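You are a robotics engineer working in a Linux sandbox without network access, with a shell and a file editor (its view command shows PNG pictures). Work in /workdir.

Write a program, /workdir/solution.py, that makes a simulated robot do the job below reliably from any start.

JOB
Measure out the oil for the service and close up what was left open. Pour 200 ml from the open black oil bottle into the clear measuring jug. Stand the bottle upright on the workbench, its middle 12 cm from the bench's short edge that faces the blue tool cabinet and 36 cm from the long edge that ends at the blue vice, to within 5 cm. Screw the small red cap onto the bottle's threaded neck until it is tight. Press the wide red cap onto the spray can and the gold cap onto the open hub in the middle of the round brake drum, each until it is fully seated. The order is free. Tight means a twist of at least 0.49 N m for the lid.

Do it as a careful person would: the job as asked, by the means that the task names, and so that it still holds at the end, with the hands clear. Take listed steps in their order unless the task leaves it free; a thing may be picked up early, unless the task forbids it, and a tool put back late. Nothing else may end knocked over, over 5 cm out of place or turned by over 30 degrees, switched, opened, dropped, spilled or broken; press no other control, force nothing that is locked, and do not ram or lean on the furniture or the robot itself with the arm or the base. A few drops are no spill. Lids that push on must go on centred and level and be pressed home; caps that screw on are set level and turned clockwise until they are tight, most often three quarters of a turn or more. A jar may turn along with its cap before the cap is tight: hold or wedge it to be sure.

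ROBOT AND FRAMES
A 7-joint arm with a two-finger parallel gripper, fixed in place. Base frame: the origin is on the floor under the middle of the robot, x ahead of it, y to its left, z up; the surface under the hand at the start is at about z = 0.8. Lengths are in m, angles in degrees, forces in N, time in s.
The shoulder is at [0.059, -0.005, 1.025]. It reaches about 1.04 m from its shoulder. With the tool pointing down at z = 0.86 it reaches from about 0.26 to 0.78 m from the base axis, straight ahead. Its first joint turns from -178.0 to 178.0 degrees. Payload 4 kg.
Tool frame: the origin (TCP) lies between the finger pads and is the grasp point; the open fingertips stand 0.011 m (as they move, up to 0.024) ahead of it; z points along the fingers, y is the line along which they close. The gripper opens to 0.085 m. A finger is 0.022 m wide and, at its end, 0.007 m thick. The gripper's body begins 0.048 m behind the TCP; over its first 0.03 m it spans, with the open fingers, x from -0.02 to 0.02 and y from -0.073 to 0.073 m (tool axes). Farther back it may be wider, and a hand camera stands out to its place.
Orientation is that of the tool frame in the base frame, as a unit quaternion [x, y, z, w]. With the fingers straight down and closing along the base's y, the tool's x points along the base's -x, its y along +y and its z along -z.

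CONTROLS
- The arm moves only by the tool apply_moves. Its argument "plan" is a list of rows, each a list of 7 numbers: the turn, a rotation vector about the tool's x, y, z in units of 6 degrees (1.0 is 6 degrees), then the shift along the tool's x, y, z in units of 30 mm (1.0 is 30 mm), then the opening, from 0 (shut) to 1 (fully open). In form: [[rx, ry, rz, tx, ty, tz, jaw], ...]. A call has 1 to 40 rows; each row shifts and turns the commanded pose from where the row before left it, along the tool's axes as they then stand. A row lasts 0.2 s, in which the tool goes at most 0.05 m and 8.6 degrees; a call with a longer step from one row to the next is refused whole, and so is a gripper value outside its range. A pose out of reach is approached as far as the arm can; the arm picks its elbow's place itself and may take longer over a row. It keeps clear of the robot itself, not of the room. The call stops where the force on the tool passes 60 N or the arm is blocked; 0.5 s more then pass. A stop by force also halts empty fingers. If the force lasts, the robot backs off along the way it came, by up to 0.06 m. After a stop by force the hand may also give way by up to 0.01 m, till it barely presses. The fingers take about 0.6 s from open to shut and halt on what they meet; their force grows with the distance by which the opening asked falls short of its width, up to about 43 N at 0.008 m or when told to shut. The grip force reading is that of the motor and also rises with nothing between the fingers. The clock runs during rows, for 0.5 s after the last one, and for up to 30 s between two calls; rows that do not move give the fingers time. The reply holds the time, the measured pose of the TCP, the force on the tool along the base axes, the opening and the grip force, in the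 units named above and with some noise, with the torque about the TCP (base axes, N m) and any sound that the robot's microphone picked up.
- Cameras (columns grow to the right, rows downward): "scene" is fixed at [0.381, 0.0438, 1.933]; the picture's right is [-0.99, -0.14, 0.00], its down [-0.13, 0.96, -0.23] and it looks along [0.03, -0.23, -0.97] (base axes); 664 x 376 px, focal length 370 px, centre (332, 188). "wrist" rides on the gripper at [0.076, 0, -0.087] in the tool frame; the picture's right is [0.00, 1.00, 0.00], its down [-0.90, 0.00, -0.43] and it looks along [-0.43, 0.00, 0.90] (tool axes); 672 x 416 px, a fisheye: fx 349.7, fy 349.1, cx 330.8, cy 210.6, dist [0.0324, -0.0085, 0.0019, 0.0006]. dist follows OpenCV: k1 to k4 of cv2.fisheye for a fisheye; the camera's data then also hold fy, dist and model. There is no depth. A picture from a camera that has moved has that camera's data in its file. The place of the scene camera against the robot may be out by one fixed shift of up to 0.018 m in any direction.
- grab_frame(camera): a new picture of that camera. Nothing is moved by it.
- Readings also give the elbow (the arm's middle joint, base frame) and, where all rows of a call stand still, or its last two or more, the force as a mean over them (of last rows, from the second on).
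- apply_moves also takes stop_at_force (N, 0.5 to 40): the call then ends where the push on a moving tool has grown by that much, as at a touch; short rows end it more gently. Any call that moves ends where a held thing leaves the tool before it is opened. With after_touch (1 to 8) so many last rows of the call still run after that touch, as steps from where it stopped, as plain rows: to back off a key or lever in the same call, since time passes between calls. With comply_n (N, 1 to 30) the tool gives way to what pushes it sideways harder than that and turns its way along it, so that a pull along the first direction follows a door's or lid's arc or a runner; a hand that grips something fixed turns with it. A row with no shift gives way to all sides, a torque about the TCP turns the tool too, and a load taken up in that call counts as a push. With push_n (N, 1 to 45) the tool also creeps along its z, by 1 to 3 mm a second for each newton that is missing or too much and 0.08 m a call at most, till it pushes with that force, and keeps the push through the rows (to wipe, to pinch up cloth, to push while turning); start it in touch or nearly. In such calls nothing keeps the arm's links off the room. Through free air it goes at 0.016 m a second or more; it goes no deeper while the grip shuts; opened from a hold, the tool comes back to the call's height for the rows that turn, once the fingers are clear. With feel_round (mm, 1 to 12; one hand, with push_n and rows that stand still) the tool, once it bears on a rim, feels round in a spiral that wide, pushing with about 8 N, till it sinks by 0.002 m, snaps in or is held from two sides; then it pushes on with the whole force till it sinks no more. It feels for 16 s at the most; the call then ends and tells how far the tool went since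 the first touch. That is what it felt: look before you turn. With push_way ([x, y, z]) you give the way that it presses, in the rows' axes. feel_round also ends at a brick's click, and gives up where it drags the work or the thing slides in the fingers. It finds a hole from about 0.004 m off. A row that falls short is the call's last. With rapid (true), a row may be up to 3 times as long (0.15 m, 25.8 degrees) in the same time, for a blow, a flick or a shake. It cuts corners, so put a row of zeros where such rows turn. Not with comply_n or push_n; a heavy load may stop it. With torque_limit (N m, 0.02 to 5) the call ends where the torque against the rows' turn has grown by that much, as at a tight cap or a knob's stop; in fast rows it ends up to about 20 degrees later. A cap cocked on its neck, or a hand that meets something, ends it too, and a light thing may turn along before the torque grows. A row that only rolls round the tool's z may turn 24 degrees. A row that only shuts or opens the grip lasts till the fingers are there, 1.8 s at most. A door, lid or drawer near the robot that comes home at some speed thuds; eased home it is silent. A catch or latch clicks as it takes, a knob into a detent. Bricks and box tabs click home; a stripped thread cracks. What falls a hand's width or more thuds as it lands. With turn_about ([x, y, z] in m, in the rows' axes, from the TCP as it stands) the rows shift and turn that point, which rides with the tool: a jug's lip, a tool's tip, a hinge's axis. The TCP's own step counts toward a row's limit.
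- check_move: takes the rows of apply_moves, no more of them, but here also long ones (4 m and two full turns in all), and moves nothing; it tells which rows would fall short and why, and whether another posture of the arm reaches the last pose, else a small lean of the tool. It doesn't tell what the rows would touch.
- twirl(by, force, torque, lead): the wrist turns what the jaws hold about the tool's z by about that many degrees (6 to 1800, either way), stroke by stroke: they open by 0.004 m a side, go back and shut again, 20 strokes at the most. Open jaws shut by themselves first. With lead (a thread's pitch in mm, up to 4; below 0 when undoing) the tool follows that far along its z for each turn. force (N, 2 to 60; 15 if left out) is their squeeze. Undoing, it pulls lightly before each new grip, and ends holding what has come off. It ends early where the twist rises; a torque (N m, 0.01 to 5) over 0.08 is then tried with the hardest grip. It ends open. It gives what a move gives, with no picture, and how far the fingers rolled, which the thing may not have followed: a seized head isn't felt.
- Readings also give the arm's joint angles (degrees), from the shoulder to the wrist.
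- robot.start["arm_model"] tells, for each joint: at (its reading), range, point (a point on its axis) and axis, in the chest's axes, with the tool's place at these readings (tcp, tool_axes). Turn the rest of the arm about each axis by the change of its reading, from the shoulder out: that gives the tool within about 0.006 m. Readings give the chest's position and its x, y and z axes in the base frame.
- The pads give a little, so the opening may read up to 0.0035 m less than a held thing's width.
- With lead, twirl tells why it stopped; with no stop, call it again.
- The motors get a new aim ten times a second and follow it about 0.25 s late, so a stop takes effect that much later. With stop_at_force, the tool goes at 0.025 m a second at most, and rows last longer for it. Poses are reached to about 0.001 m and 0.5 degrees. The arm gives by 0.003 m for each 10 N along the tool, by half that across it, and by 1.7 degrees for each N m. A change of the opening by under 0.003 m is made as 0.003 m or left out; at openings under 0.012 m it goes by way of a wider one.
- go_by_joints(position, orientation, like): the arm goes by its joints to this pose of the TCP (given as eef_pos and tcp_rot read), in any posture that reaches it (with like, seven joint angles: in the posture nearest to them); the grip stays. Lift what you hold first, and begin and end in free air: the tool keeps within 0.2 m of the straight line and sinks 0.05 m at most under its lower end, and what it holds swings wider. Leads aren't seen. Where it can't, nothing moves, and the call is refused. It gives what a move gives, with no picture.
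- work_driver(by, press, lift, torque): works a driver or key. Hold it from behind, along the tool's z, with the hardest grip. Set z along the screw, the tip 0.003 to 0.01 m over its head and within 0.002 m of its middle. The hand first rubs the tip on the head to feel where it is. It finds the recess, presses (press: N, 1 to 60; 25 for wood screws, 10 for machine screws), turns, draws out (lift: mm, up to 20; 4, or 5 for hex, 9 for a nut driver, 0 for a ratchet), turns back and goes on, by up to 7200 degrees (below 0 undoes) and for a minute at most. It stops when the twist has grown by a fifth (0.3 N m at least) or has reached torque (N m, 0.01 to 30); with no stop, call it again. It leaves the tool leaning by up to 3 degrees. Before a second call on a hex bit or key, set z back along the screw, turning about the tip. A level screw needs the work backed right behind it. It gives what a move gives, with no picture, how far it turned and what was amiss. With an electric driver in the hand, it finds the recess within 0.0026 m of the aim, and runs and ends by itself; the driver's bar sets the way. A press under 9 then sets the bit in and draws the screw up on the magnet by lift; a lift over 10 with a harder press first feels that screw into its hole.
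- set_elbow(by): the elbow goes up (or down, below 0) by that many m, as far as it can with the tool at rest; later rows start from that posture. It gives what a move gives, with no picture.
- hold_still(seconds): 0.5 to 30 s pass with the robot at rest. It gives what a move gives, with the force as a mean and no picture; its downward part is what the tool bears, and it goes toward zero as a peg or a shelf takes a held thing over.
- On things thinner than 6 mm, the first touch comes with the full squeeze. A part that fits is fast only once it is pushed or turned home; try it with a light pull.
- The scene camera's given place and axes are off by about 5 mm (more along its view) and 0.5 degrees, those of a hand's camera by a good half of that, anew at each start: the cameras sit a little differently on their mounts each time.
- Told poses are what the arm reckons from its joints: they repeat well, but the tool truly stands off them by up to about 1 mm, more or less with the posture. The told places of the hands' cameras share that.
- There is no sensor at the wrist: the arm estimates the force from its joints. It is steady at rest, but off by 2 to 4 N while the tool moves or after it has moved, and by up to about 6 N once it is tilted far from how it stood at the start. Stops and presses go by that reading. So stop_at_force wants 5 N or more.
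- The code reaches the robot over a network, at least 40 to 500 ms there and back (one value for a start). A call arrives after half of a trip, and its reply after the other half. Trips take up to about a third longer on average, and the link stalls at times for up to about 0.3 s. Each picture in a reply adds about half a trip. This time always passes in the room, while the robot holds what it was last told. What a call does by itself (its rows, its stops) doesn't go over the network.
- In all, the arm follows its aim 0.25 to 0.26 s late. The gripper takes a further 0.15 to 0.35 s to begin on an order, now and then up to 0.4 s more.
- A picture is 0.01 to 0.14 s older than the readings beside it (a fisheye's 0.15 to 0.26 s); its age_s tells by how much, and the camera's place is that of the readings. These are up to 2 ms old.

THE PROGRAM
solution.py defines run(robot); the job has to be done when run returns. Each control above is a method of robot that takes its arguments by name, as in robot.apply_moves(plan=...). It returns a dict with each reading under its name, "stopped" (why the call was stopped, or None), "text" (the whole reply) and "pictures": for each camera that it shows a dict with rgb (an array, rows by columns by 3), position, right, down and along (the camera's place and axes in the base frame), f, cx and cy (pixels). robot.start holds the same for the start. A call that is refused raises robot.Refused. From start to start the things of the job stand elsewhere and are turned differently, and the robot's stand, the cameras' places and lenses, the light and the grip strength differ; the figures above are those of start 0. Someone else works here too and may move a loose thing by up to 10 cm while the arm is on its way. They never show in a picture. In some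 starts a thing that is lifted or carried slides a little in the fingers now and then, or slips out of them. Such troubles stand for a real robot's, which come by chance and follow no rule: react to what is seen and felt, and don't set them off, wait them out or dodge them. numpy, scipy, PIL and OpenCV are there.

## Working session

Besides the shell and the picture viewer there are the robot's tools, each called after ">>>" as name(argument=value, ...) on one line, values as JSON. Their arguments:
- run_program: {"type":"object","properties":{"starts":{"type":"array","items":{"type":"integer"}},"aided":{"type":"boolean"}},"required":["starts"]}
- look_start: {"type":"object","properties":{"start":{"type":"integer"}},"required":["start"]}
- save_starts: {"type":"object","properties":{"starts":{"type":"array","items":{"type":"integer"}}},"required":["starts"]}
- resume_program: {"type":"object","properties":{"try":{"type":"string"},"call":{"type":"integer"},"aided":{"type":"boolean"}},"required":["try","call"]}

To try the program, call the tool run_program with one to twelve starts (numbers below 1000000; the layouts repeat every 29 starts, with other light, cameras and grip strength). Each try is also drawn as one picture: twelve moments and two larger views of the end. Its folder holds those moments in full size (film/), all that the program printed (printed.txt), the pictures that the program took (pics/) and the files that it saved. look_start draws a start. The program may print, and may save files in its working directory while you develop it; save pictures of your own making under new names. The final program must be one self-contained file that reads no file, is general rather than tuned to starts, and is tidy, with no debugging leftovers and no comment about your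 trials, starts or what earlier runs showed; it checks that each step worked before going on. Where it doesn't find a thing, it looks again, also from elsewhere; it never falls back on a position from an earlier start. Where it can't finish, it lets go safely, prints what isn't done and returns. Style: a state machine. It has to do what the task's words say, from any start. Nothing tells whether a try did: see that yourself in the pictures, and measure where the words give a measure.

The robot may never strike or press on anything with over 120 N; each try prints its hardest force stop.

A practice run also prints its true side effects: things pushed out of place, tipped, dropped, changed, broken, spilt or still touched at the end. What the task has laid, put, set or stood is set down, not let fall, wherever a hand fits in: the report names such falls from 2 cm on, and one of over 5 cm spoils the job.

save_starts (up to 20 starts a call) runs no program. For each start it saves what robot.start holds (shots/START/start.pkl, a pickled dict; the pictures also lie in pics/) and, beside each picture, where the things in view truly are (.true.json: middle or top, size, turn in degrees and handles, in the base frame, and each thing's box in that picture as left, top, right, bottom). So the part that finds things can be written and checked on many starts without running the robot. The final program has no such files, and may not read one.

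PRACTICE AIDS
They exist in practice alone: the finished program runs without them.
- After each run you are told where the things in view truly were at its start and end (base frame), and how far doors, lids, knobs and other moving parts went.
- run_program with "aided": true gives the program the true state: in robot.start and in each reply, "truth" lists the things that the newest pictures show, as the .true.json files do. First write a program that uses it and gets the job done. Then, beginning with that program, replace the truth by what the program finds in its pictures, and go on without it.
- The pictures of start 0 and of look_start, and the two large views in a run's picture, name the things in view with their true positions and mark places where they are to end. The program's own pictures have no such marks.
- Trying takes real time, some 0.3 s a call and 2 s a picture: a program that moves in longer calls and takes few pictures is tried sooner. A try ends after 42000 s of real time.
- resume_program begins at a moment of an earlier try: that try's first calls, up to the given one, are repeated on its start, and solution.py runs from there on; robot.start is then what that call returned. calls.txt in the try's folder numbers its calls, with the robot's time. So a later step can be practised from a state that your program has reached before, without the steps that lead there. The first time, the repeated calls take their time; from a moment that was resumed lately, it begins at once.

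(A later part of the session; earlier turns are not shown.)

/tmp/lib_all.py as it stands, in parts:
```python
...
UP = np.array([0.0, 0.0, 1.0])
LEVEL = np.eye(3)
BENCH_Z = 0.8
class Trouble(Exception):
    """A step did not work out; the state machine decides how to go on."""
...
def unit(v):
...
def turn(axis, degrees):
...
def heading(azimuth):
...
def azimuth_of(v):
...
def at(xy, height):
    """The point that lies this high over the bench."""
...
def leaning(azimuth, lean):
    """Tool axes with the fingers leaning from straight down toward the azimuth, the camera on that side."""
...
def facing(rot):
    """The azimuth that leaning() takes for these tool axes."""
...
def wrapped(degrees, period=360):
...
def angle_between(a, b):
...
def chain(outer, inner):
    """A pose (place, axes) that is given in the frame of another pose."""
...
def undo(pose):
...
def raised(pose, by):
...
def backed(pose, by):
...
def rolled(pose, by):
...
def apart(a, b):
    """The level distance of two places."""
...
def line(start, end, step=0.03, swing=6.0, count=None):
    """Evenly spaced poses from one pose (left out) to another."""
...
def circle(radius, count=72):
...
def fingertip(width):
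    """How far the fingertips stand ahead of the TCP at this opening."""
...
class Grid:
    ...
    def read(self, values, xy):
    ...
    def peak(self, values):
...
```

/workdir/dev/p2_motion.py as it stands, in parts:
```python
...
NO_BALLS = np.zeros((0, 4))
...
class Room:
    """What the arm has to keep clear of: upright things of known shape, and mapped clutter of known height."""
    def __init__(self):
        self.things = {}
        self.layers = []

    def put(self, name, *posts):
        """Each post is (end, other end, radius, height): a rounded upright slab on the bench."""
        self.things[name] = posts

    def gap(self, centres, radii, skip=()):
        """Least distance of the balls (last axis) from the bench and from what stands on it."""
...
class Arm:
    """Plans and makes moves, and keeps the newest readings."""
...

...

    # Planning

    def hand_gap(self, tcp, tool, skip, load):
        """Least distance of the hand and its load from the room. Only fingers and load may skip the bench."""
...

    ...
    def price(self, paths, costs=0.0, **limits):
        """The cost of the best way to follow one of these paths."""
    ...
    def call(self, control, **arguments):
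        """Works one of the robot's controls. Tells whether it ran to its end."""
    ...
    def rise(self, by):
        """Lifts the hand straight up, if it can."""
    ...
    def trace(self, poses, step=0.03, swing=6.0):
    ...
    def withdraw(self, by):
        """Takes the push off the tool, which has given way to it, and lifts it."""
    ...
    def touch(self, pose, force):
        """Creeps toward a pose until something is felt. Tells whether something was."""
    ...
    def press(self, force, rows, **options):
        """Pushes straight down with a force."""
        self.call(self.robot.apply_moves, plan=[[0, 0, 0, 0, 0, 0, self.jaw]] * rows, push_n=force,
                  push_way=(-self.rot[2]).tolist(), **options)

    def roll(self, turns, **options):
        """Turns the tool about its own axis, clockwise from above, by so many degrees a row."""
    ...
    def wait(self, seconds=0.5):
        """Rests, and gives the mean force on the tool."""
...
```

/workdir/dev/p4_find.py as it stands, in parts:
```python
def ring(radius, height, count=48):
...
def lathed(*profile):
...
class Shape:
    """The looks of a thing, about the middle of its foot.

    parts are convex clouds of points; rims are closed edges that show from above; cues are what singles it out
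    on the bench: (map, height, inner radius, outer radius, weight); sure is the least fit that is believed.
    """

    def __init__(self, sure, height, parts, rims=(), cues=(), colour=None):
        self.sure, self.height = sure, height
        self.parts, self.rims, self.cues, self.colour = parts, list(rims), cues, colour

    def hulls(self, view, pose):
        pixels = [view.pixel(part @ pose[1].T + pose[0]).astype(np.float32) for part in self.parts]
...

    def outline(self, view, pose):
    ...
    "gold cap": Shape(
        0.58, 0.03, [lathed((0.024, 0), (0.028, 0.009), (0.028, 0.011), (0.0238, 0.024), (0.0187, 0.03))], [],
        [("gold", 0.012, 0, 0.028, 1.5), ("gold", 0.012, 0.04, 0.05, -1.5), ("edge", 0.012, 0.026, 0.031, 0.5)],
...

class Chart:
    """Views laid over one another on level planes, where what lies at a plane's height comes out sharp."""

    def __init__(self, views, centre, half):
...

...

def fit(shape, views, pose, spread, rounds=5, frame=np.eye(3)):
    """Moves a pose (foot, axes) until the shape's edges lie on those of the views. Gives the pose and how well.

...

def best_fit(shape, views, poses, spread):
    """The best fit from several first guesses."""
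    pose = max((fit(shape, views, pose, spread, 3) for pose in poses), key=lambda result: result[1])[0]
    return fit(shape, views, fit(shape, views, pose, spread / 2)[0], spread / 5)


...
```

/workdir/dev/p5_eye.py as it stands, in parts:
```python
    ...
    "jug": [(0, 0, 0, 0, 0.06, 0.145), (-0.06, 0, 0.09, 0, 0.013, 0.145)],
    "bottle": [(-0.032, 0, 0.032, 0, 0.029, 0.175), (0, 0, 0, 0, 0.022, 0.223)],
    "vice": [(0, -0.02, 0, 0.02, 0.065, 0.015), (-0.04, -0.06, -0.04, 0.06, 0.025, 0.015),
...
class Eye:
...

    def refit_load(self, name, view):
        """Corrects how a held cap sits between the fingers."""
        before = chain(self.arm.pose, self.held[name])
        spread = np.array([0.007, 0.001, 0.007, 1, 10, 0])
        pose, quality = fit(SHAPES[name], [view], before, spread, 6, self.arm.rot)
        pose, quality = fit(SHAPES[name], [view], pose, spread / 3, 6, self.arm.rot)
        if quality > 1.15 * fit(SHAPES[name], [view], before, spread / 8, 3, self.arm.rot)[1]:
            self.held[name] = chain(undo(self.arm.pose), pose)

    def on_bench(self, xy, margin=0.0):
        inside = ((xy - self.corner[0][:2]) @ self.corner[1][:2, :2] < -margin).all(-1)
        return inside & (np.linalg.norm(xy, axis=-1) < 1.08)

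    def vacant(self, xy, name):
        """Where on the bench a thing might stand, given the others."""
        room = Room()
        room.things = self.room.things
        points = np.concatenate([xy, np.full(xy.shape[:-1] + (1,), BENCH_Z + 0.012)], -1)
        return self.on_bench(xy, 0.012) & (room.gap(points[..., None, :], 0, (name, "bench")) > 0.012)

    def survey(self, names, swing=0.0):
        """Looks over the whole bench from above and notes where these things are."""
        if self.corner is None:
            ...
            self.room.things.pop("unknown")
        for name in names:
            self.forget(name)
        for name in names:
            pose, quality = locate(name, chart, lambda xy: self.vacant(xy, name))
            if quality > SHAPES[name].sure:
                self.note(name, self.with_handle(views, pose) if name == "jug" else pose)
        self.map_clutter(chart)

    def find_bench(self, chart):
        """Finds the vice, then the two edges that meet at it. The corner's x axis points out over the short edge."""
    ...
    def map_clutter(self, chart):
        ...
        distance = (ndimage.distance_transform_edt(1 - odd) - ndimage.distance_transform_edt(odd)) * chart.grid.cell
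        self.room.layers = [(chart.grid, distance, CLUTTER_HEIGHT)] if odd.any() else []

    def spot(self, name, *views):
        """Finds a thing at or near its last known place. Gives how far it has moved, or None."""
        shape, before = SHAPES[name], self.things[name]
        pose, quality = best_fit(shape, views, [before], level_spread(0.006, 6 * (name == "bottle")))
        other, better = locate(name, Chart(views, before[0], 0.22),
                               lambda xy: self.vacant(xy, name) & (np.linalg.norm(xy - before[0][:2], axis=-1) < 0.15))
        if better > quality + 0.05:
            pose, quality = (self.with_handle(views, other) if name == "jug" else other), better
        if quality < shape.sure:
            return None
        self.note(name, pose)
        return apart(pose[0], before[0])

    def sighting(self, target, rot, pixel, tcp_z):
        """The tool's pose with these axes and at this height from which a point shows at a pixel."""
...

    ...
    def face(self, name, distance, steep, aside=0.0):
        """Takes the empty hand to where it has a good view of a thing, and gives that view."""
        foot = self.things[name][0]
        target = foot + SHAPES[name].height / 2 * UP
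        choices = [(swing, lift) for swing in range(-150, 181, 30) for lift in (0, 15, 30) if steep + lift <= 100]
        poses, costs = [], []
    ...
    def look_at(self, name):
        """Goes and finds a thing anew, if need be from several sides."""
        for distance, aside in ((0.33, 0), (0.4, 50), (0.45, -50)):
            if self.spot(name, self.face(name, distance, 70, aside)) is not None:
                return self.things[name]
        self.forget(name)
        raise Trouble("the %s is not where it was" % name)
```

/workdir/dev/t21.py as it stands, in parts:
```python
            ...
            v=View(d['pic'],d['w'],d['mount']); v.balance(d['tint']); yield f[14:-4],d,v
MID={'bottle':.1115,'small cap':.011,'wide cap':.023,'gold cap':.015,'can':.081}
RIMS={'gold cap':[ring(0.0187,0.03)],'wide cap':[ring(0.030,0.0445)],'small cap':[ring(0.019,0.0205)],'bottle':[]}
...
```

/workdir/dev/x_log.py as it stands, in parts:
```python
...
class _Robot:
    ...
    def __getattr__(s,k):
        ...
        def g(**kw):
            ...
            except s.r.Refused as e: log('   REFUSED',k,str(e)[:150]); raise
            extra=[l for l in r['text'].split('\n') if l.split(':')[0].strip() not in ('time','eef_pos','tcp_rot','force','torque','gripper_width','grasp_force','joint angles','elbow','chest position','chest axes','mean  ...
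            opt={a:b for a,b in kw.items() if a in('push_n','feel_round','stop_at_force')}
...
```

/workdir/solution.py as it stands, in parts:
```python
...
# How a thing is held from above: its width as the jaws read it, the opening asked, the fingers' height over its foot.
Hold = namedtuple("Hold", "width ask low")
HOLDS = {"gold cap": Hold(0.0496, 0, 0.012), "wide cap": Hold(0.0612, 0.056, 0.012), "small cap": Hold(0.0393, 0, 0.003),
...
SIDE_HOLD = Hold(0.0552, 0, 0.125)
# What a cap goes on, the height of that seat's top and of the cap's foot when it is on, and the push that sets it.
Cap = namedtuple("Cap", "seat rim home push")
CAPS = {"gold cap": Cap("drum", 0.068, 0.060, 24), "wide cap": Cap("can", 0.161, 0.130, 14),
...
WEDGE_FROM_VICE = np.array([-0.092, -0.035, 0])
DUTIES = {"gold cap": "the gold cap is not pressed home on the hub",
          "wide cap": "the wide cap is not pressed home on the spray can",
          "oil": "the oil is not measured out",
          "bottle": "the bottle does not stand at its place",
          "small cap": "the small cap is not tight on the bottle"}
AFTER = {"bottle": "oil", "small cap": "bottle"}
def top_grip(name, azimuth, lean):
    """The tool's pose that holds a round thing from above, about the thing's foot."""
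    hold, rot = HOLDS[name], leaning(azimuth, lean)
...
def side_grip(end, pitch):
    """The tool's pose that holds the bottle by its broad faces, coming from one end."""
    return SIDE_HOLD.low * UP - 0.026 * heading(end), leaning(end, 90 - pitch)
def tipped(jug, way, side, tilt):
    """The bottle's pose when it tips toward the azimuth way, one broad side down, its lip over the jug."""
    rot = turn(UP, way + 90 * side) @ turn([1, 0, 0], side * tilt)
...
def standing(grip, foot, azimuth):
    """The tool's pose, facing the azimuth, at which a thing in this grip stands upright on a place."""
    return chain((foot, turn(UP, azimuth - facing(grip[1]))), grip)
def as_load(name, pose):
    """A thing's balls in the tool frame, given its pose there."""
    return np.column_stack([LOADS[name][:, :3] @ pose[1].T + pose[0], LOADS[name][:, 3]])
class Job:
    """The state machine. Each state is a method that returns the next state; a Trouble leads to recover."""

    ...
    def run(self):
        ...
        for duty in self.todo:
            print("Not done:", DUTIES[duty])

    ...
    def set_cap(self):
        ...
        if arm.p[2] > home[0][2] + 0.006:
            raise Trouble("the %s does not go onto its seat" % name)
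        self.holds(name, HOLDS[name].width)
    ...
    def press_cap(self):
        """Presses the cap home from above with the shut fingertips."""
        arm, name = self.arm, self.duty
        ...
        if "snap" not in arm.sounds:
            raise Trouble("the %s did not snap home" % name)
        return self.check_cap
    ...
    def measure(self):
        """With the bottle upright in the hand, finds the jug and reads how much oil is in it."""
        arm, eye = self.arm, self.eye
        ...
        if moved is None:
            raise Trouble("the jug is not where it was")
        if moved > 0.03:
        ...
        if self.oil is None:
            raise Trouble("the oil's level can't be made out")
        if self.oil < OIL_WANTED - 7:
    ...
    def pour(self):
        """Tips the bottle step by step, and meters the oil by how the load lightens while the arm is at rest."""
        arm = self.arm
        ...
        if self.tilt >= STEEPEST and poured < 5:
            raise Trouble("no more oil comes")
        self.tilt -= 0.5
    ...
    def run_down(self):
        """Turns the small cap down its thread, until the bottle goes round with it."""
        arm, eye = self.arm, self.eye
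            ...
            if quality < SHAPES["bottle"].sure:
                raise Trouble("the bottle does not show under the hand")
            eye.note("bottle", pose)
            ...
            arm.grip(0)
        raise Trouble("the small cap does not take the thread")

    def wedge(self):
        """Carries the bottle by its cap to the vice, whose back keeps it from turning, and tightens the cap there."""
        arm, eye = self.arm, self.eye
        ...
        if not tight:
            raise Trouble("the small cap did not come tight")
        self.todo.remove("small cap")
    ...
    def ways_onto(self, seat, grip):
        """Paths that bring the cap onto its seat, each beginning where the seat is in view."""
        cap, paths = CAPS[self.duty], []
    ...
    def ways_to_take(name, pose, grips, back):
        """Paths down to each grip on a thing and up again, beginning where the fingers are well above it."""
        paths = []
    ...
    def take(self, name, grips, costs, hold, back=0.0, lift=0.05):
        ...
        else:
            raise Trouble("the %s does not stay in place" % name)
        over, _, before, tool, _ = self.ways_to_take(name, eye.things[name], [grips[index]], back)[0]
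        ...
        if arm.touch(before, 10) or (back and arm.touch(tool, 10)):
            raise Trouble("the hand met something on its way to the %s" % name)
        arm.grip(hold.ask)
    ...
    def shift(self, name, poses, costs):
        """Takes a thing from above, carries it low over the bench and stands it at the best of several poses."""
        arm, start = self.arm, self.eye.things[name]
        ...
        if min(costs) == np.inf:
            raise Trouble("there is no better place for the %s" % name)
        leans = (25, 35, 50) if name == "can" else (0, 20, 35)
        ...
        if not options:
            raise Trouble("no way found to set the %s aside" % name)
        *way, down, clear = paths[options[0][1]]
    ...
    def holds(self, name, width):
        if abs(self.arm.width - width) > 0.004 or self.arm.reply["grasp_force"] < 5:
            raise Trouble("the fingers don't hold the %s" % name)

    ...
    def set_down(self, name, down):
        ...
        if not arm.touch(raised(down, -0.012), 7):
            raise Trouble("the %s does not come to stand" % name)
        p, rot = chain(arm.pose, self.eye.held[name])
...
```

```bash
cd /workdir/dev && cp p6_job.py old_p6.txt && cat > p6_job.py <<'E'
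# --------------------------------------------------------------------------------------------------------- oil

OIL_WANTED, OIL_NEWTONS_PER_ML, STEEPEST = 200, 0.00853, 102
# The millilitres that the bottle keeps at each tilt, with a broad side down.
TILTS = (0, 45, 60, 65, 70, 73, 76, 78, 80, 82, 94, STEEPEST)
KEPT = (949, 940, 913, 890, 852, 817, 765, 717, 648, 564, 84, 0)


class Gauge:
    """Reckons how much oil has run out, by weighing many guesses of the bottle's fill and of the flow."""

    def __init__(self):
        guesses = np.meshgrid(np.arange(220.0, 940, 3), np.geomspace(6, 20, 9), (0.85, 0.93, 1, 1.08, 1.16))
        self.left, self.briskness, self.scale = (guess.ravel() for guess in guesses)
        self.out, self.misfit = np.zeros((2, len(self.left)))
        self.time, self.rest = 0.0, []

    def excess(self, tilt):
        """What each guess has over the lip's level."""
        return np.maximum(0, self.scale * (self.left - np.interp(tilt, TILTS, KEPT)))

    def flow(self, tilt):
        return self.briskness * (self.excess(tilt) / 100) ** 1.5

    def advance(self, tilt, time):
        """Lets the oil run at this tilt up to a time."""
        for _ in range(8):
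            flowed = self.flow(tilt) * max(0, time - self.time) / 8
            self.out, self.left = self.out + flowed, self.left - flowed / self.scale
        self.time = max(time, self.time)

    def weigh(self, newtons):
        """Takes in a force reading. Only those of one rest can be compared, since any move shifts them."""
        self.rest.append(newtons / OIL_NEWTONS_PER_ML - self.out)

    def misfits(self):
        return self.misfit + (len(self.rest) * np.var(self.rest, 0) / 3.0 ** 2 if self.rest else 0)

    def end_rest(self):
        self.misfit, self.rest = self.misfits(), []

    def see(self, millilitres):
        """Takes in a reading of the jug's level."""
        self.misfit = np.minimum(0.6 * (self.misfit - self.misfit.min() + ((self.out - millilitres) / 5) ** 2), 1e3)
        self.out = np.full(len(self.out), float(millilitres))

    def weights(self):
        misfits = self.misfits()
        weights = np.exp((misfits.min() - misfits) / 2)
        return weights / weights.sum()

    def poured(self, tilt, ahead):
        """The millilitres that will be in the jug so many seconds ahead."""
        return float(self.weights() @ (self.out + ahead * self.flow(tilt)))

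    def tilt_for(self, excess):
        """The tilt at which this much, and hardly more, stands over the lip's level."""
        order = np.argsort(self.left)
        most = self.left[order][np.searchsorted(np.cumsum(self.weights()[order]), 0.85)]
        return float(np.interp(most - excess, KEPT[::-1], TILTS[::-1]))


# --------------------------------------------------------------------------------------------------------- job

# How a thing is held: its width as the jaws read it, the opening asked, the fingers' height over its foot.
Hold = namedtuple("Hold", "width ask low")
HOLDS = {"gold cap": Hold(0.0496, 0, 0.012), "wide cap": Hold(0.0625, 0.056, 0.012),
         "small cap": Hold(0.0393, 0, 0.003), "can": Hold(0.066, 0.06, 0.108), "bottle": Hold(0.033, 0, 0.199)}
SIDE_HOLD = Hold(0.0552, 0, 0.125)
# What a cap goes on, the height of that seat's top and of the cap's foot when it is on, and the push that sets it.
Cap = namedtuple("Cap", "seat rim home push")
CAPS = {"gold cap": Cap("drum", 0.068, 0.060, 24), "wide cap": Cap("can", 0.161, 0.130, 14),
        "small cap": Cap("bottle", 0.223, 0.205, 18)}
# Each thing that is carried, as balls about its foot.
LOADS = {"gold cap": np.array([[0, 0, 0.015, 0.028]]), "wide cap": np.array([[0, 0, 0.022, 0.036]]),
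         "small cap": np.array([[0, 0, 0.011, 0.021]]),
         "can": np.array([[0, 0, z, 0.033] for z in (0.02, 0.055, 0.09, 0.128)]),
         "bottle": np.array([[x, 0, z, 0.029] for x in (-0.032, 0, 0.032) for z in (0.02, 0.052, 0.084, 0.116, 0.148)]
                            + [[0, 0, 0.2, 0.022]])}
AROUND = range(-165, 181, 15)
OPEN = 0.085
TIGHT_TORQUE = 0.49
GOAL_FROM_CORNER = np.array([-0.12, -0.36, 0])
WEDGE_FROM_VICE = np.array([-0.092, -0.035, 0])
DUTIES = {"gold cap": "the gold cap is not pressed home on the hub",
          "wide cap": "the wide cap is not pressed home on the spray can",
          "oil": "the oil is not measured out",
          "bottle": "the bottle does not stand at its place",
          "small cap": "the small cap is not tight on the bottle"}
AFTER = {"bottle": "oil", "small cap": "bottle"}


def top_grip(name, azimuth, lean):
    """The tool's pose that holds a round thing from above, about the thing's foot."""
    hold, rot = HOLDS[name], leaning(azimuth, lean)
    edge = 0.011 * min(1, lean / 25)
    height = hold.low + (0.011 - edge) * np.sin(np.radians(lean))
    return height * UP - rot @ [-edge, 0, fingertip(hold.width)], rot


def side_grip(end, pitch):
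    """The tool's pose that holds the bottle by its broad faces, coming from one end."""
    return SIDE_HOLD.low * UP - 0.026 * heading(end), leaning(end, 90 - pitch)


def tip_grip(name, tilt, azimuth, lean, width):
    """The tool's pose, about the foot of a fallen cap, that takes it by its middle with the very fingertips."""
    half, rot = SHAPES[name].height / 2, turn([0, 1, 0], -tilt) @ leaning(azimuth, lean)
    return half * UP - (fingertip(width) + 0.011 - half) * rot[:, 2], rot


def tipped(jug, way, side, tilt):
    """The bottle's pose when it tips toward the azimuth way, one broad side down, its lip over the jug."""
    rot = turn(UP, way + 90 * side) @ turn([1, 0, 0], side * tilt)
    height = np.interp(tilt, (0, 30, 45, 60, 75, 100), (0.315, 0.285, 0.26, 0.235, 0.21, 0.195))
    lip = jug + height * UP - np.interp(tilt, (0, 30, 45), (0.11, 0.05, 0.02)) * heading(way)
    return lip - rot @ [0, -side * 0.0165, 0.21], rot


def standing(grip, foot, azimuth):
    """The tool's pose, facing the azimuth, at which a thing in this grip stands upright on a place."""
    return chain((foot, turn(UP, azimuth - facing(grip[1]))), grip)


def as_load(name, pose):
    """A thing's balls in the tool frame, given its pose there."""
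    return np.column_stack([LOADS[name][:, :3] @ pose[1].T + pose[0], LOADS[name][:, 3]])


def ways_to_take(name, pose, grips, back=0.0):
    """Paths down to each grip on a thing and up again, beginning where the fingers are well above it."""
    top, paths = max((part @ pose[1][2]).max() for part in SHAPES[name].parts) + pose[0][2], []
    for grip in grips:
        tool = chain(pose, grip)
        before, lift = backed(tool, back), top - tool[0][2] + 0.06
        paths.append([raised(before, lift), raised(before, lift / 2), before, tool, raised(tool, 0.05)])
    return paths


def ways_down(poses, grip):
    """Paths that bring a thing in this grip down to each pose, and take the empty hand away."""
    downs = [chain(pose, grip) for pose in poses]
    return [[raised(down, 0.12), raised(down, 0.06), down] + [raised(backed(down, 0.02), by) for by in (0, 0.08, 0.17)]
            for down in downs]


def ways_to_pour(jug, grip):
    """Paths that tip the bottle over the jug, and for each the way and side that tipped() takes."""
    choices = [(way, side) for way in range(0, 360, 10) for side in (1, -1)]
    tilts = np.linspace(0, STEEPEST, 8)
    return [[chain(tipped(jug, *choice, tilt), grip) for tilt in tilts] for choice in choices], choices


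class Job:
    """The state machine. Each state is a method that returns the next state; a Trouble leads to recover."""

    def __init__(self, robot):
        self.robot, self.room = robot, Room()
        self.arm = Arm(robot, self.room)
        self.eye = Eye(robot, self.arm, self.room)
        self.gauge = Gauge()
        self.todo, self.duty = list(DUTIES), "survey"
        self.seated = set()
        self.failures, self.moves = Counter(), Counter()

    def run(self):
        state = self.survey
        while state:
            try:
                state = state()
            except (Trouble, self.robot.Refused) as trouble:
                print("%s: %s" % (state.__name__, trouble))
                self.failures[self.duty] += 1
                state = self.recover if sum(self.failures.values()) < 30 else None
        for duty in self.todo:
            print("Not done:", DUTIES[duty])

    # States: the course of the job

    def survey(self):
        """Finds the things on the bench, looking again from other places for those that are missed."""
        self.duty = "survey"
        covered = self.seated | {CAPS[name].seat for name in self.seated - {"small cap"}}
        names = [name for name in LOOSE if name not in covered]
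        for swing in (0, 12, -12):
            names = self.eye.survey(names, swing + 4 * self.failures["survey"])
            if not names:
                break
        return self.choose

    def choose(self):
        ready = [duty for duty in self.todo if self.failures[duty] < 5 and AFTER.get(duty) not in self.todo]
        if not ready:
            return self.finish
        self.duty = min(ready, key=lambda duty: (duty not in self.seated, self.failures[duty]))
        if self.duty in self.seated:
            return self.wedge if self.duty == "small cap" else self.check_cap
        return self.take_cap if self.duty in CAPS else self.take_bottle

    def recover(self):
        """Frees the hand of whatever it still holds, and begins anew with a look at the bench."""
        arm, eye = self.arm, self.eye
        arm.wait()
        name = next(iter(eye.held), None)
        if name and arm.grips() and name not in self.seated:
            arm.withdraw(0.02)
            p, rot = chain(arm.pose, eye.held[name])
            if p[2] < BENCH_Z + 0.08 and rot[2, 2] > 0.9 and eye.vacant(p[:2], name):
                self.set_down(name, standing(undo(eye.held[name]), at(p, 0), facing(arm.rot)))
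            else:
                arm.rise(0.04)
                self.put_down(name, *self.spare_poses(name))
        elif name in CAPS and name not in self.seated:
            eye.upset.add(name)
        self.let_go()
        for _ in range(2):
            arm.rise(0.05)
        return self.survey if self.failures["survey"] < 3 else self.finish

    def finish(self):
        self.arm.rise(0.05)

    # States: the caps

    def take_cap(self):
        name, cap = self.duty, CAPS[self.duty]
        seat = self.eye.place_of(cap.seat)
        pose = self.eye.look_at(name)
        grips, costs = [], []
        for lean in (0,) if name == "small cap" else (0, 15, 25, 35, 45, 55):
            grip = top_grip(name, 0, lean)
            onward = self.arm.price(self.ways_onto(seat, grip), skip=(cap.seat, name), load=as_load(name, undo(grip)))
            grips += [top_grip(name, azimuth, lean) for azimuth in AROUND]
            costs += [onward + lean / 60] * len(AROUND)
        if tilt_of(pose) == 0 and self.price_of_taking(name, pose, grips, costs) < np.inf:
            self.take(name, grips, costs, HOLDS[name])
            return self.set_cap
        if tilt_of(pose) == 0 and self.shift_can(name, grips, costs):
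            return self.take_cap
        return self.fetch_cap

    def fetch_cap(self):
        """Brings a cap that has fallen over, or stands in an awkward place, to a free place and nearer to upright."""
        name, eye = self.duty, self.eye
        self.moves[name] += 1
        if self.moves[name] > 8:
            raise Trouble("the %s does not come to stand upright" % name)
        tilt, height = tilt_of(eye.things[name]), SHAPES[name].height
        ways = [(HOLDS[name], (0, 180), (0,) if tilt == 90 else AROUND)]
        if tilt == 90:
            ways.append((Hold(height, height - 0.008, 0), (90, -90), (0,)))
        poses, prices = self.spare_poses(name)
        for hold, azimuths, spins in ways:
            grips, costs, plain = [], [], []
            for azimuth in azimuths:
                for lean in (-45, -35, 0, 20, 35, 45, 55):
                    grip = tip_grip(name, tilt, azimuth, lean, hold.width)
                    onward = self.arm.price(ways_down(poses, grip), prices, skip=(name, "bench"))
                    grips += [chain((np.zeros(3), turn(UP, spin)), grip) for spin in spins]
                    costs += [onward + abs(lean) / 100] * len(spins)
                    plain += [grip] * len(spins)
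            if self.price_of_taking(name, eye.things[name], grips, costs) < np.inf:
                self.hold(name, undo(plain[self.take(name, grips, costs, hold)]))
                self.put_down(name, poses, prices)
                eye.upset.add(name)
                return self.take_cap
        raise Trouble("the hand can't get at the %s" % name)

    def set_cap(self):
        arm, eye, name, cap = self.arm, self.eye, self.duty, CAPS[self.duty]
        paths = self.ways_onto(eye.place_of(cap.seat), undo(eye.held[name]))
        path = paths[arm.reach(paths, skip=(cap.seat,))]
        view = self.watch_load(name)
        moved = eye.spot(cap.seat, view)
        if moved is None:
            raise Trouble("the %s is not where it was" % cap.seat)
        if moved > 0.015:
            return self.set_cap
        foot = at(eye.place_of(cap.seat), cap.home)
        home = standing(undo(eye.held[name]), foot, facing(path[2][1]))
        arm.trace([raised(home, cap.rim - cap.home + 0.03)])
        arm.trace([raised(home, cap.rim - cap.home + 0.008)], 0.02)
        arm.sounds = ""
        arm.touch(raised(home, -0.003), 7)
        if arm.p[2] > home[0][2] + 0.0065:
            arm.press(10, 5, feel_round=6)
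        self.check_hold(name, HOLDS[name])
        if arm.p[2] > home[0][2] + 0.0065:
            raise Trouble("the %s does not go onto its seat" % name)
        self.seated.add(name)
        if name == "small cap":
            return self.run_down
        eye.note(name, (foot, LEVEL))
        arm.press(cap.push, 10)
        self.let_go()
        arm.withdraw(0.08)
        return self.check_cap

    def check_cap(self):
        """A push-on cap is home when it shows on its seat and has been heard to snap."""
        self.seated.discard(self.duty)
        self.eye.look_at(self.duty)
        if self.eye.place_of(self.duty)[2] < BENCH_Z + 0.05:
            raise Trouble("the %s has come off its seat" % self.duty)
        self.seated.add(self.duty)
        if "snap" not in self.arm.sounds:
            return self.press_cap
        self.todo.remove(self.duty)
        return self.choose

    def press_cap(self):
        """Presses the cap home from above with the shut fingertips."""
        arm, name = self.arm, self.duty
        top = self.eye.place_of(name) + SHAPES[name].height * UP
        choices = [(azimuth, lean) for azimuth in AROUND for lean in (0, 15, 25, 35, 45)]
        paths = []
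        for azimuth, lean in choices:
            rot = leaning(azimuth, lean)
            tool = top - rot @ [-0.011 * min(1, lean / 10), 0, fingertip(0.01)], rot
            paths.append([raised(tool, 0.06), raised(tool, 0.006), raised(tool, -0.01)])
        path = paths[arm.reach(paths, [lean / 60 for _, lean in choices], skip=(name, CAPS[name].seat))]
        arm.grip(0)
        arm.trace([path[1]], 0.02)
        for force in (15, 25, 35, 45):
            if "snap" not in arm.sounds:
                arm.press(force, 12)
        arm.withdraw(0.06)
        arm.grip(OPEN)
        if "snap" not in arm.sounds:
            raise Trouble("the %s did not snap home" % name)
        return self.check_cap

    def run_down(self):
        """Turns the small cap down its thread, until the bottle goes round with it."""
        arm, eye = self.arm, self.eye
        for _ in range(4):
            before = eye.things["bottle"]
            arm.roll([10] * 29, push_n=CAPS["small cap"].push)
            view = eye.past_load(eye.snap())
            guesses = [(before[0], turn(UP, yaw)) for yaw in range(0, 180, 20)]
            pose, quality = best_fit(SHAPES["bottle"], [view], guesses, level_spread(0.008, 12))
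            if quality < SHAPES["bottle"].sure:
                raise Trouble("the bottle does not show under the hand")
            eye.note("bottle", pose)
            if abs(wrapped(azimuth_of(pose[1][:, 0]) - azimuth_of(before[1][:, 0]), 180)) > 8:
                self.let_go()
                arm.withdraw(0.05)
                return self.wedge
            arm.grip(0.06)
            arm.withdraw(0.0)
            arm.roll([-20] * 14 + [-10])
            arm.grip(0)
        raise Trouble("the small cap does not take the thread")

    def wedge(self):
        """Carries the bottle by its cap to the vice, whose back keeps it from turning, and tightens the cap there."""
        arm, eye = self.arm, self.eye
        start, vice = eye.look_at("bottle"), eye.things["vice"]
        back = (start[0] if apart(start[0], self.goal()) < 0.025 else self.goal()), start[1]
        grips = [raised(top_grip("small cap", end, 0), CAPS["small cap"].home) for end in (0, 180)]
        paths, costs, choices = [], [], []
        for grip in grips:
            for yaw in (90, -90):
                for lift, aside in ((0.022, 0.02), (0.022, 0.035), (0.022, 0.005), (0.05, 0.02), (0.1, 0.02)):
                    end = chain(vice, (WEDGE_FROM_VICE, turn(UP, yaw)))
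                    near = end[0] + vice[1] @ [-aside, 0, 0], end[1]
                    far = near[0] + vice[1] @ [0, -0.07, 0], end[1]
                    way = [start, *line(start, far, count=5), *line(far, near, count=2), *line(near, far, count=2),
                           *line(far, back, count=5)]
                    way = [chain(raised(pose, lift), grip) for pose in way]
                    paths.append([raised(way[0], 0.03), *way[:8], rolled(way[7], 50), *way[7:]])
                    costs.append(20 * lift)
                    choices.append((grip, chain(end, grip)))
        index = arm.reach(paths, costs, skip=("bottle", "bench"), load=as_load("bottle", undo(grips[0])),
                          laden=set(range(1, 18)) - {9}, wanted=0.015, least=0.002)
        path, (grip, snug) = paths[index], choices[index]
        if arm.touch(chain(start, grip), 10):
            raise Trouble("the hand met something on its way to the small cap")
        arm.grip(0)
        self.hold("bottle", undo(grip))
        self.check_hold("small cap", HOLDS["small cap"])
        arm.trace(path[1:9], 0.015, 5)
        tight = self.tighten(snug, -vice[1][:, 0])
        arm.trace(path[10:], 0.012, 4)
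        self.set_down("bottle", chain(back, grip))
        arm.withdraw(0.08)
        if not tight:
            raise Trouble("the small cap did not come tight")
        return self.check_bottle

    def check_bottle(self):
        if apart(self.eye.look_at("bottle")[0], self.goal()) > 0.038:
            raise Trouble("the bottle is not at its place")
        self.todo.remove("small cap")
        return self.choose

    # States: the oil

    def take_bottle(self):
        jug = self.eye.place_of("jug")
        bottle = self.eye.look_at("bottle")
        poses, prices = self.goal_poses()
        grips, costs = [], []
        for pitch in (12, 20, 28, 36):
            grip = side_grip(0, pitch)
            load = as_load("bottle", undo(grip))
            onward = self.arm.price(ways_down(poses, grip), prices, skip=("bottle", "bench"), load=load, laden=range(3))
            if "oil" in self.todo:
                onward += self.arm.price(ways_to_pour(jug, grip)[0], skip=("bottle",), load=load, wanted=0.02)
            grips += [grip, side_grip(180, pitch)]
            costs += [onward + abs(pitch - 22) / 40] * 2
        if self.price_of_taking("bottle", bottle, grips, costs, 0.02) == np.inf and self.moves["bottle"] < 3:
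            poses = [(bottle[0] + share * (self.goal() - bottle[0]), bottle[1] @ turn(UP, yaw))
                     for share in (0.4, 1) for yaw in range(-90, 91, 30)]
            self.shift("bottle", poses, [self.price_of_taking("bottle", pose, grips, costs, 0.02) for pose in poses])
            return self.take_bottle
        self.take("bottle", grips, costs, SIDE_HOLD, 0.02)
        return self.measure if "oil" in self.todo else self.stand_bottle

    def measure(self):
        """With the bottle upright in the hand, finds the jug and reads how much oil is in it."""
        arm, eye = self.arm, self.eye
        grip, jug = undo(eye.held["bottle"]), eye.place_of("jug")
        paths, costs = [], []
        for azimuth in AROUND:
            for height in (0.05, 0.11, 0.17):
                for column in (125, 537):
                    p, rot = standing(grip, at(jug, height), azimuth)
                    paths.append([eye.sighting(jug + 0.04 * UP, rot, (column, 215), p[2])])
                    costs.append(10 * height + 5 * eye.blocked(paths[-1][0], jug + 0.02 * UP, ("jug",)))
        arm.reach(paths, costs, grip[1][2], least=0.02, wanted=0.05)
        view = self.watch_load("bottle")
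        moved = eye.spot("jug", view)
        if moved is None:
            raise Trouble("the jug is not where it was")
        if moved > 0.03:
            return self.measure
        oil = read_oil(view, eye.place_of("jug"))
        if oil is None:
            raise Trouble("the oil's level can't be made out")
        self.gauge.see(oil)
        if oil > OIL_WANTED - 7:
            print("The jug holds %.0f ml." % oil)
            self.todo.remove("oil")
            self.duty = "bottle"
            return self.stand_bottle
        hold = undo(eye.held["bottle"])[0]
        return self.stand_bottle if abs(hold[0]) > 0.036 or hold[2] > SIDE_HOLD.low + 0.016 else self.pour

    def pour(self):
        """Tips the bottle step by step, and meters the oil by how the load lightens while the arm is at rest."""
        arm, gauge, jug = self.arm, self.gauge, self.eye.place_of("jug")
        grip = undo(self.eye.held["bottle"])
        paths, choices = ways_to_pour(jug, grip)
        way, side = choices[arm.reach(paths, upright=grip[1][2], wanted=0.02)]
        self.watch_load("bottle")
        grip, tilt = undo(self.eye.held["bottle"]), 0.0

        def tip(start, end):
            tilts = np.linspace(start, end, int(np.ceil(abs(end - start) / 5)) + 1)[1:]
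            arm.trace([chain(tipped(jug, way, side, tilt), grip) for tilt in tilts], 0.045, 8)

        def present():
            return float(np.degrees(np.arccos(np.clip(arm.rot[2] @ grip[1][2], -1, 1))))

        before = gauge.poured(0, 0)
        target, steps = OIL_WANTED - 0.05 * (OIL_WANTED - before), 0
        try:
            while (missing := target - gauge.poured(present(), 1.4)) > 0 and len(gauge.rest) < 25 and steps < 20:
                wanted = gauge.tilt_for(min(150, missing + 45))
                if steps == 0 or (len(gauge.rest) >= 3 and wanted > present() + 0.7):
                    gauge.end_rest()
                    was = present()
                    tip(tilt, wanted + (tilt - was) * (steps > 0))
                    gauge.advance(was, arm.reply["time"] - 0.5)
                    tilt, steps = wanted + (tilt - was) * (steps > 0), steps + 1
                weight = arm.wait(0.7)[2]
                gauge.advance(present(), arm.reply["time"] - 0.35)
                gauge.weigh(weight)
        finally:
            gauge.end_rest()
            gauge.advance(present(), arm.reply["time"] + 0.7)
            if arm.grips():
                tip(present(), 0)
        if missing > 0 and gauge.poured(0, 0) < before + 3:
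            raise Trouble("no more oil comes")
        return self.measure

    def stand_bottle(self):
        self.put_down("bottle", *self.goal_poses())
        if "oil" not in self.todo:
            self.todo.remove("bottle")
        return self.choose

    # Places and ways

    def goal(self):
        return self.eye.corner[0] + self.eye.corner[1] @ GOAL_FROM_CORNER

    def goal_poses(self):
        """Poses of the bottle at and close around its goal, with their costs."""
        choices = [(offset, yaw) for offset in [np.zeros(3), *circle(0.022, 6)] for yaw in AROUND[::2]]
        return ([(self.goal() + offset, self.eye.corner[1] @ turn(UP, yaw)) for offset, yaw in choices],
                [40 * np.linalg.norm(offset) for offset, _ in choices])

    def spare_poses(self, name):
        """Poses at free places, with their costs. Failing better, a cap may lie there with its top to the robot."""
        choices = [(place, tilt, yaw) for place in self.eye.free_places() for yaw in AROUND[1::2]
                   for tilt in ((0, 90) if name in CAPS else (0,))]
        return ([resting(name, place, tilt, azimuth_of(-place) + yaw) for place, tilt, yaw in choices],
                [tilt / 90 * (5 + abs(yaw) / 60) for _, tilt, yaw in choices])

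    def ways_onto(self, seat, grip):
        """Paths that bring the cap onto its seat, each beginning where the seat is in view."""
        cap, paths = CAPS[self.duty], []
        for azimuth in AROUND:
            home = standing(grip, at(seat, cap.home), azimuth_of(seat) + azimuth)
            over = raised(home, cap.rim - cap.home + 0.03)
            look = self.eye.sighting(at(seat, cap.rim), home[1], (331, 130), over[0][2] + 0.04)
            turns = [rolled(home, by) for by in range(50, 301, 50)] if self.duty == "small cap" else []
            paths.append([look, over, home] + turns)
        return paths

    def price_of_taking(self, name, pose, grips, costs, back=0.0):
        return self.arm.price(ways_to_take(name, pose, grips, back), costs, skip=(name, "bench"))

    # Steps that the states share

    def take(self, name, grips, costs, hold, back=0.0, lift=0.05):
        """Grips a thing in the best of several ways (the tool's poses about its foot), lifts it and tells which."""
        arm, eye = self.arm, self.eye
        tilt = tilt_of(eye.things[name])
        for _ in range(4):
            index = arm.reach(ways_to_take(name, eye.things[name], grips, back), costs, skip=(name, "bench"))
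            view = eye.snap()
            moved = eye.spot(name, view)
            if moved is None:
                eye.look_at(name)
            elif not eye.follow_others(name, view) and moved < 0.008:
                break
        else:
            raise Trouble("the %s does not stay in place" % name)
        if tilt_of(eye.things[name]) != tilt:
            raise Trouble("the %s has turned over" % name)
        over, _, before, tool, _ = ways_to_take(name, eye.things[name], [grips[index]], back)[0]
        arm.trace([over])
        if arm.touch(before, 10) or (back and arm.touch(tool, 10)):
            eye.upset |= {name} & set(CAPS)
            raise Trouble("the hand met something on its way to the %s" % name)
        arm.grip(hold.ask)
        p, rot = chain(undo(arm.pose), eye.things[name])
        self.hold(name, (p - (p + rot @ (grips[index][0][2] * UP))[1] * LEVEL[1], rot))
        self.check_hold(name, hold)
        arm.trace([raised(arm.pose, lift)], 0.015)
        self.check_hold(name, hold)
        return index

    def shift_can(self, name, grips, costs):
        """Sets the spray can a little aside, if that makes room for the hand at a cap. Tells whether it did."""
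        eye = self.eye
        if self.moves["can"] or "wide cap" in self.seated or apart(eye.place_of("can"), eye.place_of(name)) > 0.2:
            return False
        can = eye.look_at("can")
        poses, prices = [(can[0] + offset, LEVEL) for offset in circle(0.04, 12)], []
        for pose in poses:
            eye.note("can", pose)
            prices.append(self.price_of_taking(name, eye.things[name], grips, costs))
        eye.note("can", can)
        if min(prices) < np.inf:
            self.shift("can", poses, prices)
        return min(prices) < np.inf

    def shift(self, name, poses, costs):
        """Takes a thing from above, carries it low over the bench and stands it at the best of several poses."""
        arm, start = self.arm, self.eye.things[name]
        if min(costs) == np.inf:
            raise Trouble("there is no better place for the %s" % name)
        leans = (25, 35, 50) if name == "can" else (0, 20, 35)
        grips = [top_grip(name, azimuth, lean) for lean in leans for azimuth in AROUND]
        self.take(name, grips, np.repeat(leans, len(AROUND)) / 100, HOLDS[name], lift=0.018)
        grip, paths, prices = undo(self.eye.held[name]), [], []
        now = chain(raised(arm.pose, -0.018), self.eye.held[name])
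        if apart(now[0], start[0]) > 0.01:
            raise Trouble("the %s was moved" % name)
        for pose, cost in zip(poses, costs):
            for lift in (0.018, 0.05, 0.1, 0.18):
                way = [raised(step, lift) for step in (now, *line(now, pose, count=6))] + [pose, raised(pose, 0.07)]
                paths.append([chain(step, grip) for step in way])
                prices.append(cost + 15 * lift + 3 * apart(now[0], pose[0]) + angle_between(now[1], pose[1]) / 300)
        options = arm.options(paths, prices, ("bench",), here=True, wanted=0.02, least=0.004)
        if not options:
            raise Trouble("no way found to set the %s aside" % name)
        *way, down, clear = paths[options[0][1]]
        self.moves[name] += 1
        arm.trace(way, 0.015, 5)
        self.set_down(name, down)
        arm.trace([clear], 0.02)

    def check_hold(self, name, hold):
        if not self.arm.grips() or abs(self.arm.width - hold.width) > 0.005:
            raise Trouble("the fingers don't hold the %s" % name)

    def hold(self, name, pose):
        self.eye.forget(name)
        self.eye.held = {name: pose}
        self.arm.load = as_load(name, pose)

    def let_go(self):
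        self.arm.grip(OPEN)
        self.eye.held, self.arm.load = {}, NO_BALLS

    def watch_load(self, name):
        """Looks whether the load has slid in the fingers. Gives the view, with the load masked out."""
        view = self.eye.snap()
        if not self.arm.grips():
            raise Trouble("the %s has left the fingers" % name)
        self.hold(name, self.eye.refit_load(name, view))
        return self.eye.past_load(view)

    def put_down(self, name, poses, costs):
        """Carries the load to the best of several poses, sets it down there and takes the hand away."""
        arm, eye = self.arm, self.eye
        for _ in range(3):
            before = eye.held[name]
            index = arm.reach(ways_down(poses, undo(before)), costs, None if name in CAPS else before[1][:, 2],
                              skip=("bench",), laden=range(3))
            if name in CAPS:
                break
            if not eye.follow_others(name, self.watch_load(name)) and angle_between(before[1], eye.held[name][1]) < 3:
                break
        path = ways_down([poses[index]], undo(eye.held[name]))[0]
        self.set_down(name, path[2])
        arm.trace([backed(arm.pose, 0.02), path[-1]], 0.02)

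    def set_down(self, name, down):
        """Lowers the load until the bench bears it, and lets go."""
        arm = self.arm
        arm.trace([raised(down, 0.018)], 0.02)
        if not arm.touch(raised(down, -0.015), 7):
            raise Trouble("the %s does not come to stand" % name)
        p, rot = pose = chain(arm.pose, self.eye.held[name])
        yaw = azimuth_of(rot[:, 1]) - 90
        self.eye.note(name, resting(name, p + rot[:, 2] * SHAPES[name].height / 2, tilt_of(pose), yaw))
        self.let_go()

    def twists(self, count, by, **options):
        """Turns the tool clockwise in steps and gives the torques against that. Each step's reading errs anew."""
        readings = []
        for _ in range(count):
            self.arm.roll([by / 2] * 2, **options)
            readings.append(self.arm.reply["torque"][2])
        return readings

    def tighten(self, snug, away):
        """Bears down on the wedged bottle and turns its cap. Tells whether the twist was enough."""
        arm, free = self.arm, self.arm.pose
        slack = []
        for _ in range(3):
            arm.roll([-3, -3])
            slack += self.twists(3, 2)
        arm.trace([raised((snug[0] + 0.006 * away, snug[1]), 0.008), raised(snug, 0.004)], 0.004)
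        push = float(np.clip(0.55 * arm.reply["grasp_force"], 14, 22))
        arm.press(push, 8)
        readings, twist = [], 0.0
        while len(readings) < 24 and twist < TIGHT_TORQUE + 0.17:
            readings += self.twists(1, 2, push_n=push)
            twist = max(twist, np.sum(readings[-5:]) / 5 - np.mean(slack))
        arm.withdraw(0.012)
        arm.trace([(free[0], arm.rot)], 0.006)
        return twist > TIGHT_TORQUE + 0.05


def run(robot):
    Job(robot).run()
E
python3 - <<'E'
p=open('p2_motion.py').read()
p=p.replace('''        """Pushes straight down with a force."""
        self.call(self.robot.apply_moves, plan=[[0, 0, 0, 0, 0, 0, self.jaw]] * rows, push_n=force,
                  push_way=(-self.rot[2]).tolist(), **options)
''','''        """Pushes down with a force. The arm gives way inward as it does, and is led that way so as not to shove."""
        way = unit(-UP - 0.25 * heading(azimuth_of(self.p))) if not options else -UP
        self.call(self.robot.apply_moves, plan=[[0, 0, 0, 0, 0, 0, self.jaw]] * rows, push_n=force,
                  push_way=(way @ self.rot).tolist(), **options)
''')
p=p.replace('''    # Planning

''','''    def grips(self):
        """Whether something is squeezed between the fingers."""
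        return self.reply["grasp_force"] > 4 and self.width > 0.012

    # Planning

''')
open('p2_motion.py','w').write(p)

f=open('p4_find.py').read()
f=f.replace('''    on the bench: (map, height, inner radius, outer radius, weight); sure is the least fit that is believed.
    """

    def __init__(self, sure, height, parts, rims=(), cues=(), colour=None):
        self.sure, self.height = sure, height
        self.parts, self.rims, self.cues, self.colour = parts, list(rims), cues, colour
''','''    on the bench: (map, height, inner radius, outer radius, weight); sure is the least fit that is believed.
    """

    def __init__(self, sure, height, parts, rims=(), cues=(), colour=None):
        self.sure, self.height = sure, height
        self.parts, self.rims, self.cues, self.colour = parts, list(rims), cues, colour
        self.radius = max((np.abs(part[:, 1]).max() for part in parts), default=0)
''')
f=f.replace('lathed((0.024, 0), (0.028, 0.009), (0.028, 0.011), (0.0238, 0.024), (0.0187, 0.03))','lathed((0.024, 0), (0.028, 0.0095), (0.028, 0.012), (0.022, 0.0272), (0.01, 0.03))')
f=f.replace('''

class Chart:''','''
# The rim of each cap's top, which shows from close by.
TOP_RIMS = {"gold cap": ring(0.022, 0.0272), "wide cap": ring(0.03, 0.0445), "small cap": ring(0.019, 0.0205)}


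def resting(name, middle, tilt, yaw):
    """The pose of a thing that stands (tilt 0), lies with its top toward the yaw (90) or stands on its top (180)."""
    half, rot = SHAPES[name].height / 2, turn(UP, yaw) @ turn([0, 1, 0], tilt)
    return at(middle, SHAPES[name].radius if tilt == 90 else half) - half * rot[:, 2], rot


def tilt_of(pose):
    """The tilt of the resting pose that is nearest to this one."""
    return 90 * round(np.degrees(np.arccos(np.clip(pose[1][2, 2], -1, 1))) / 90)


class Chart:''',1)
open('p4_find.py','w').write(f)

e=open('p5_eye.py').read()
a=e.index('    def refit_load('); b=e.index('    def on_bench(')
e=e[:a]+'''    def refit_load(self, name, view):
        """How the load sits in the hand (its pose in the tool frame), seeing that it may have slid on the pads."""
        tool, held, shape = self.arm.pose, self.held[name], SHAPES[name]
        parts, rims = shape.parts, [TOP_RIMS[name]] if name in TOP_RIMS else []
        if name == "wide cap":
            squeeze = LEVEL + ((self.arm.width - 0.002) / 0.0634 - 1) * np.outer(held[1][1], held[1][1])
            parts, rims = [parts[0] @ squeeze], [rims[0] @ squeeze]
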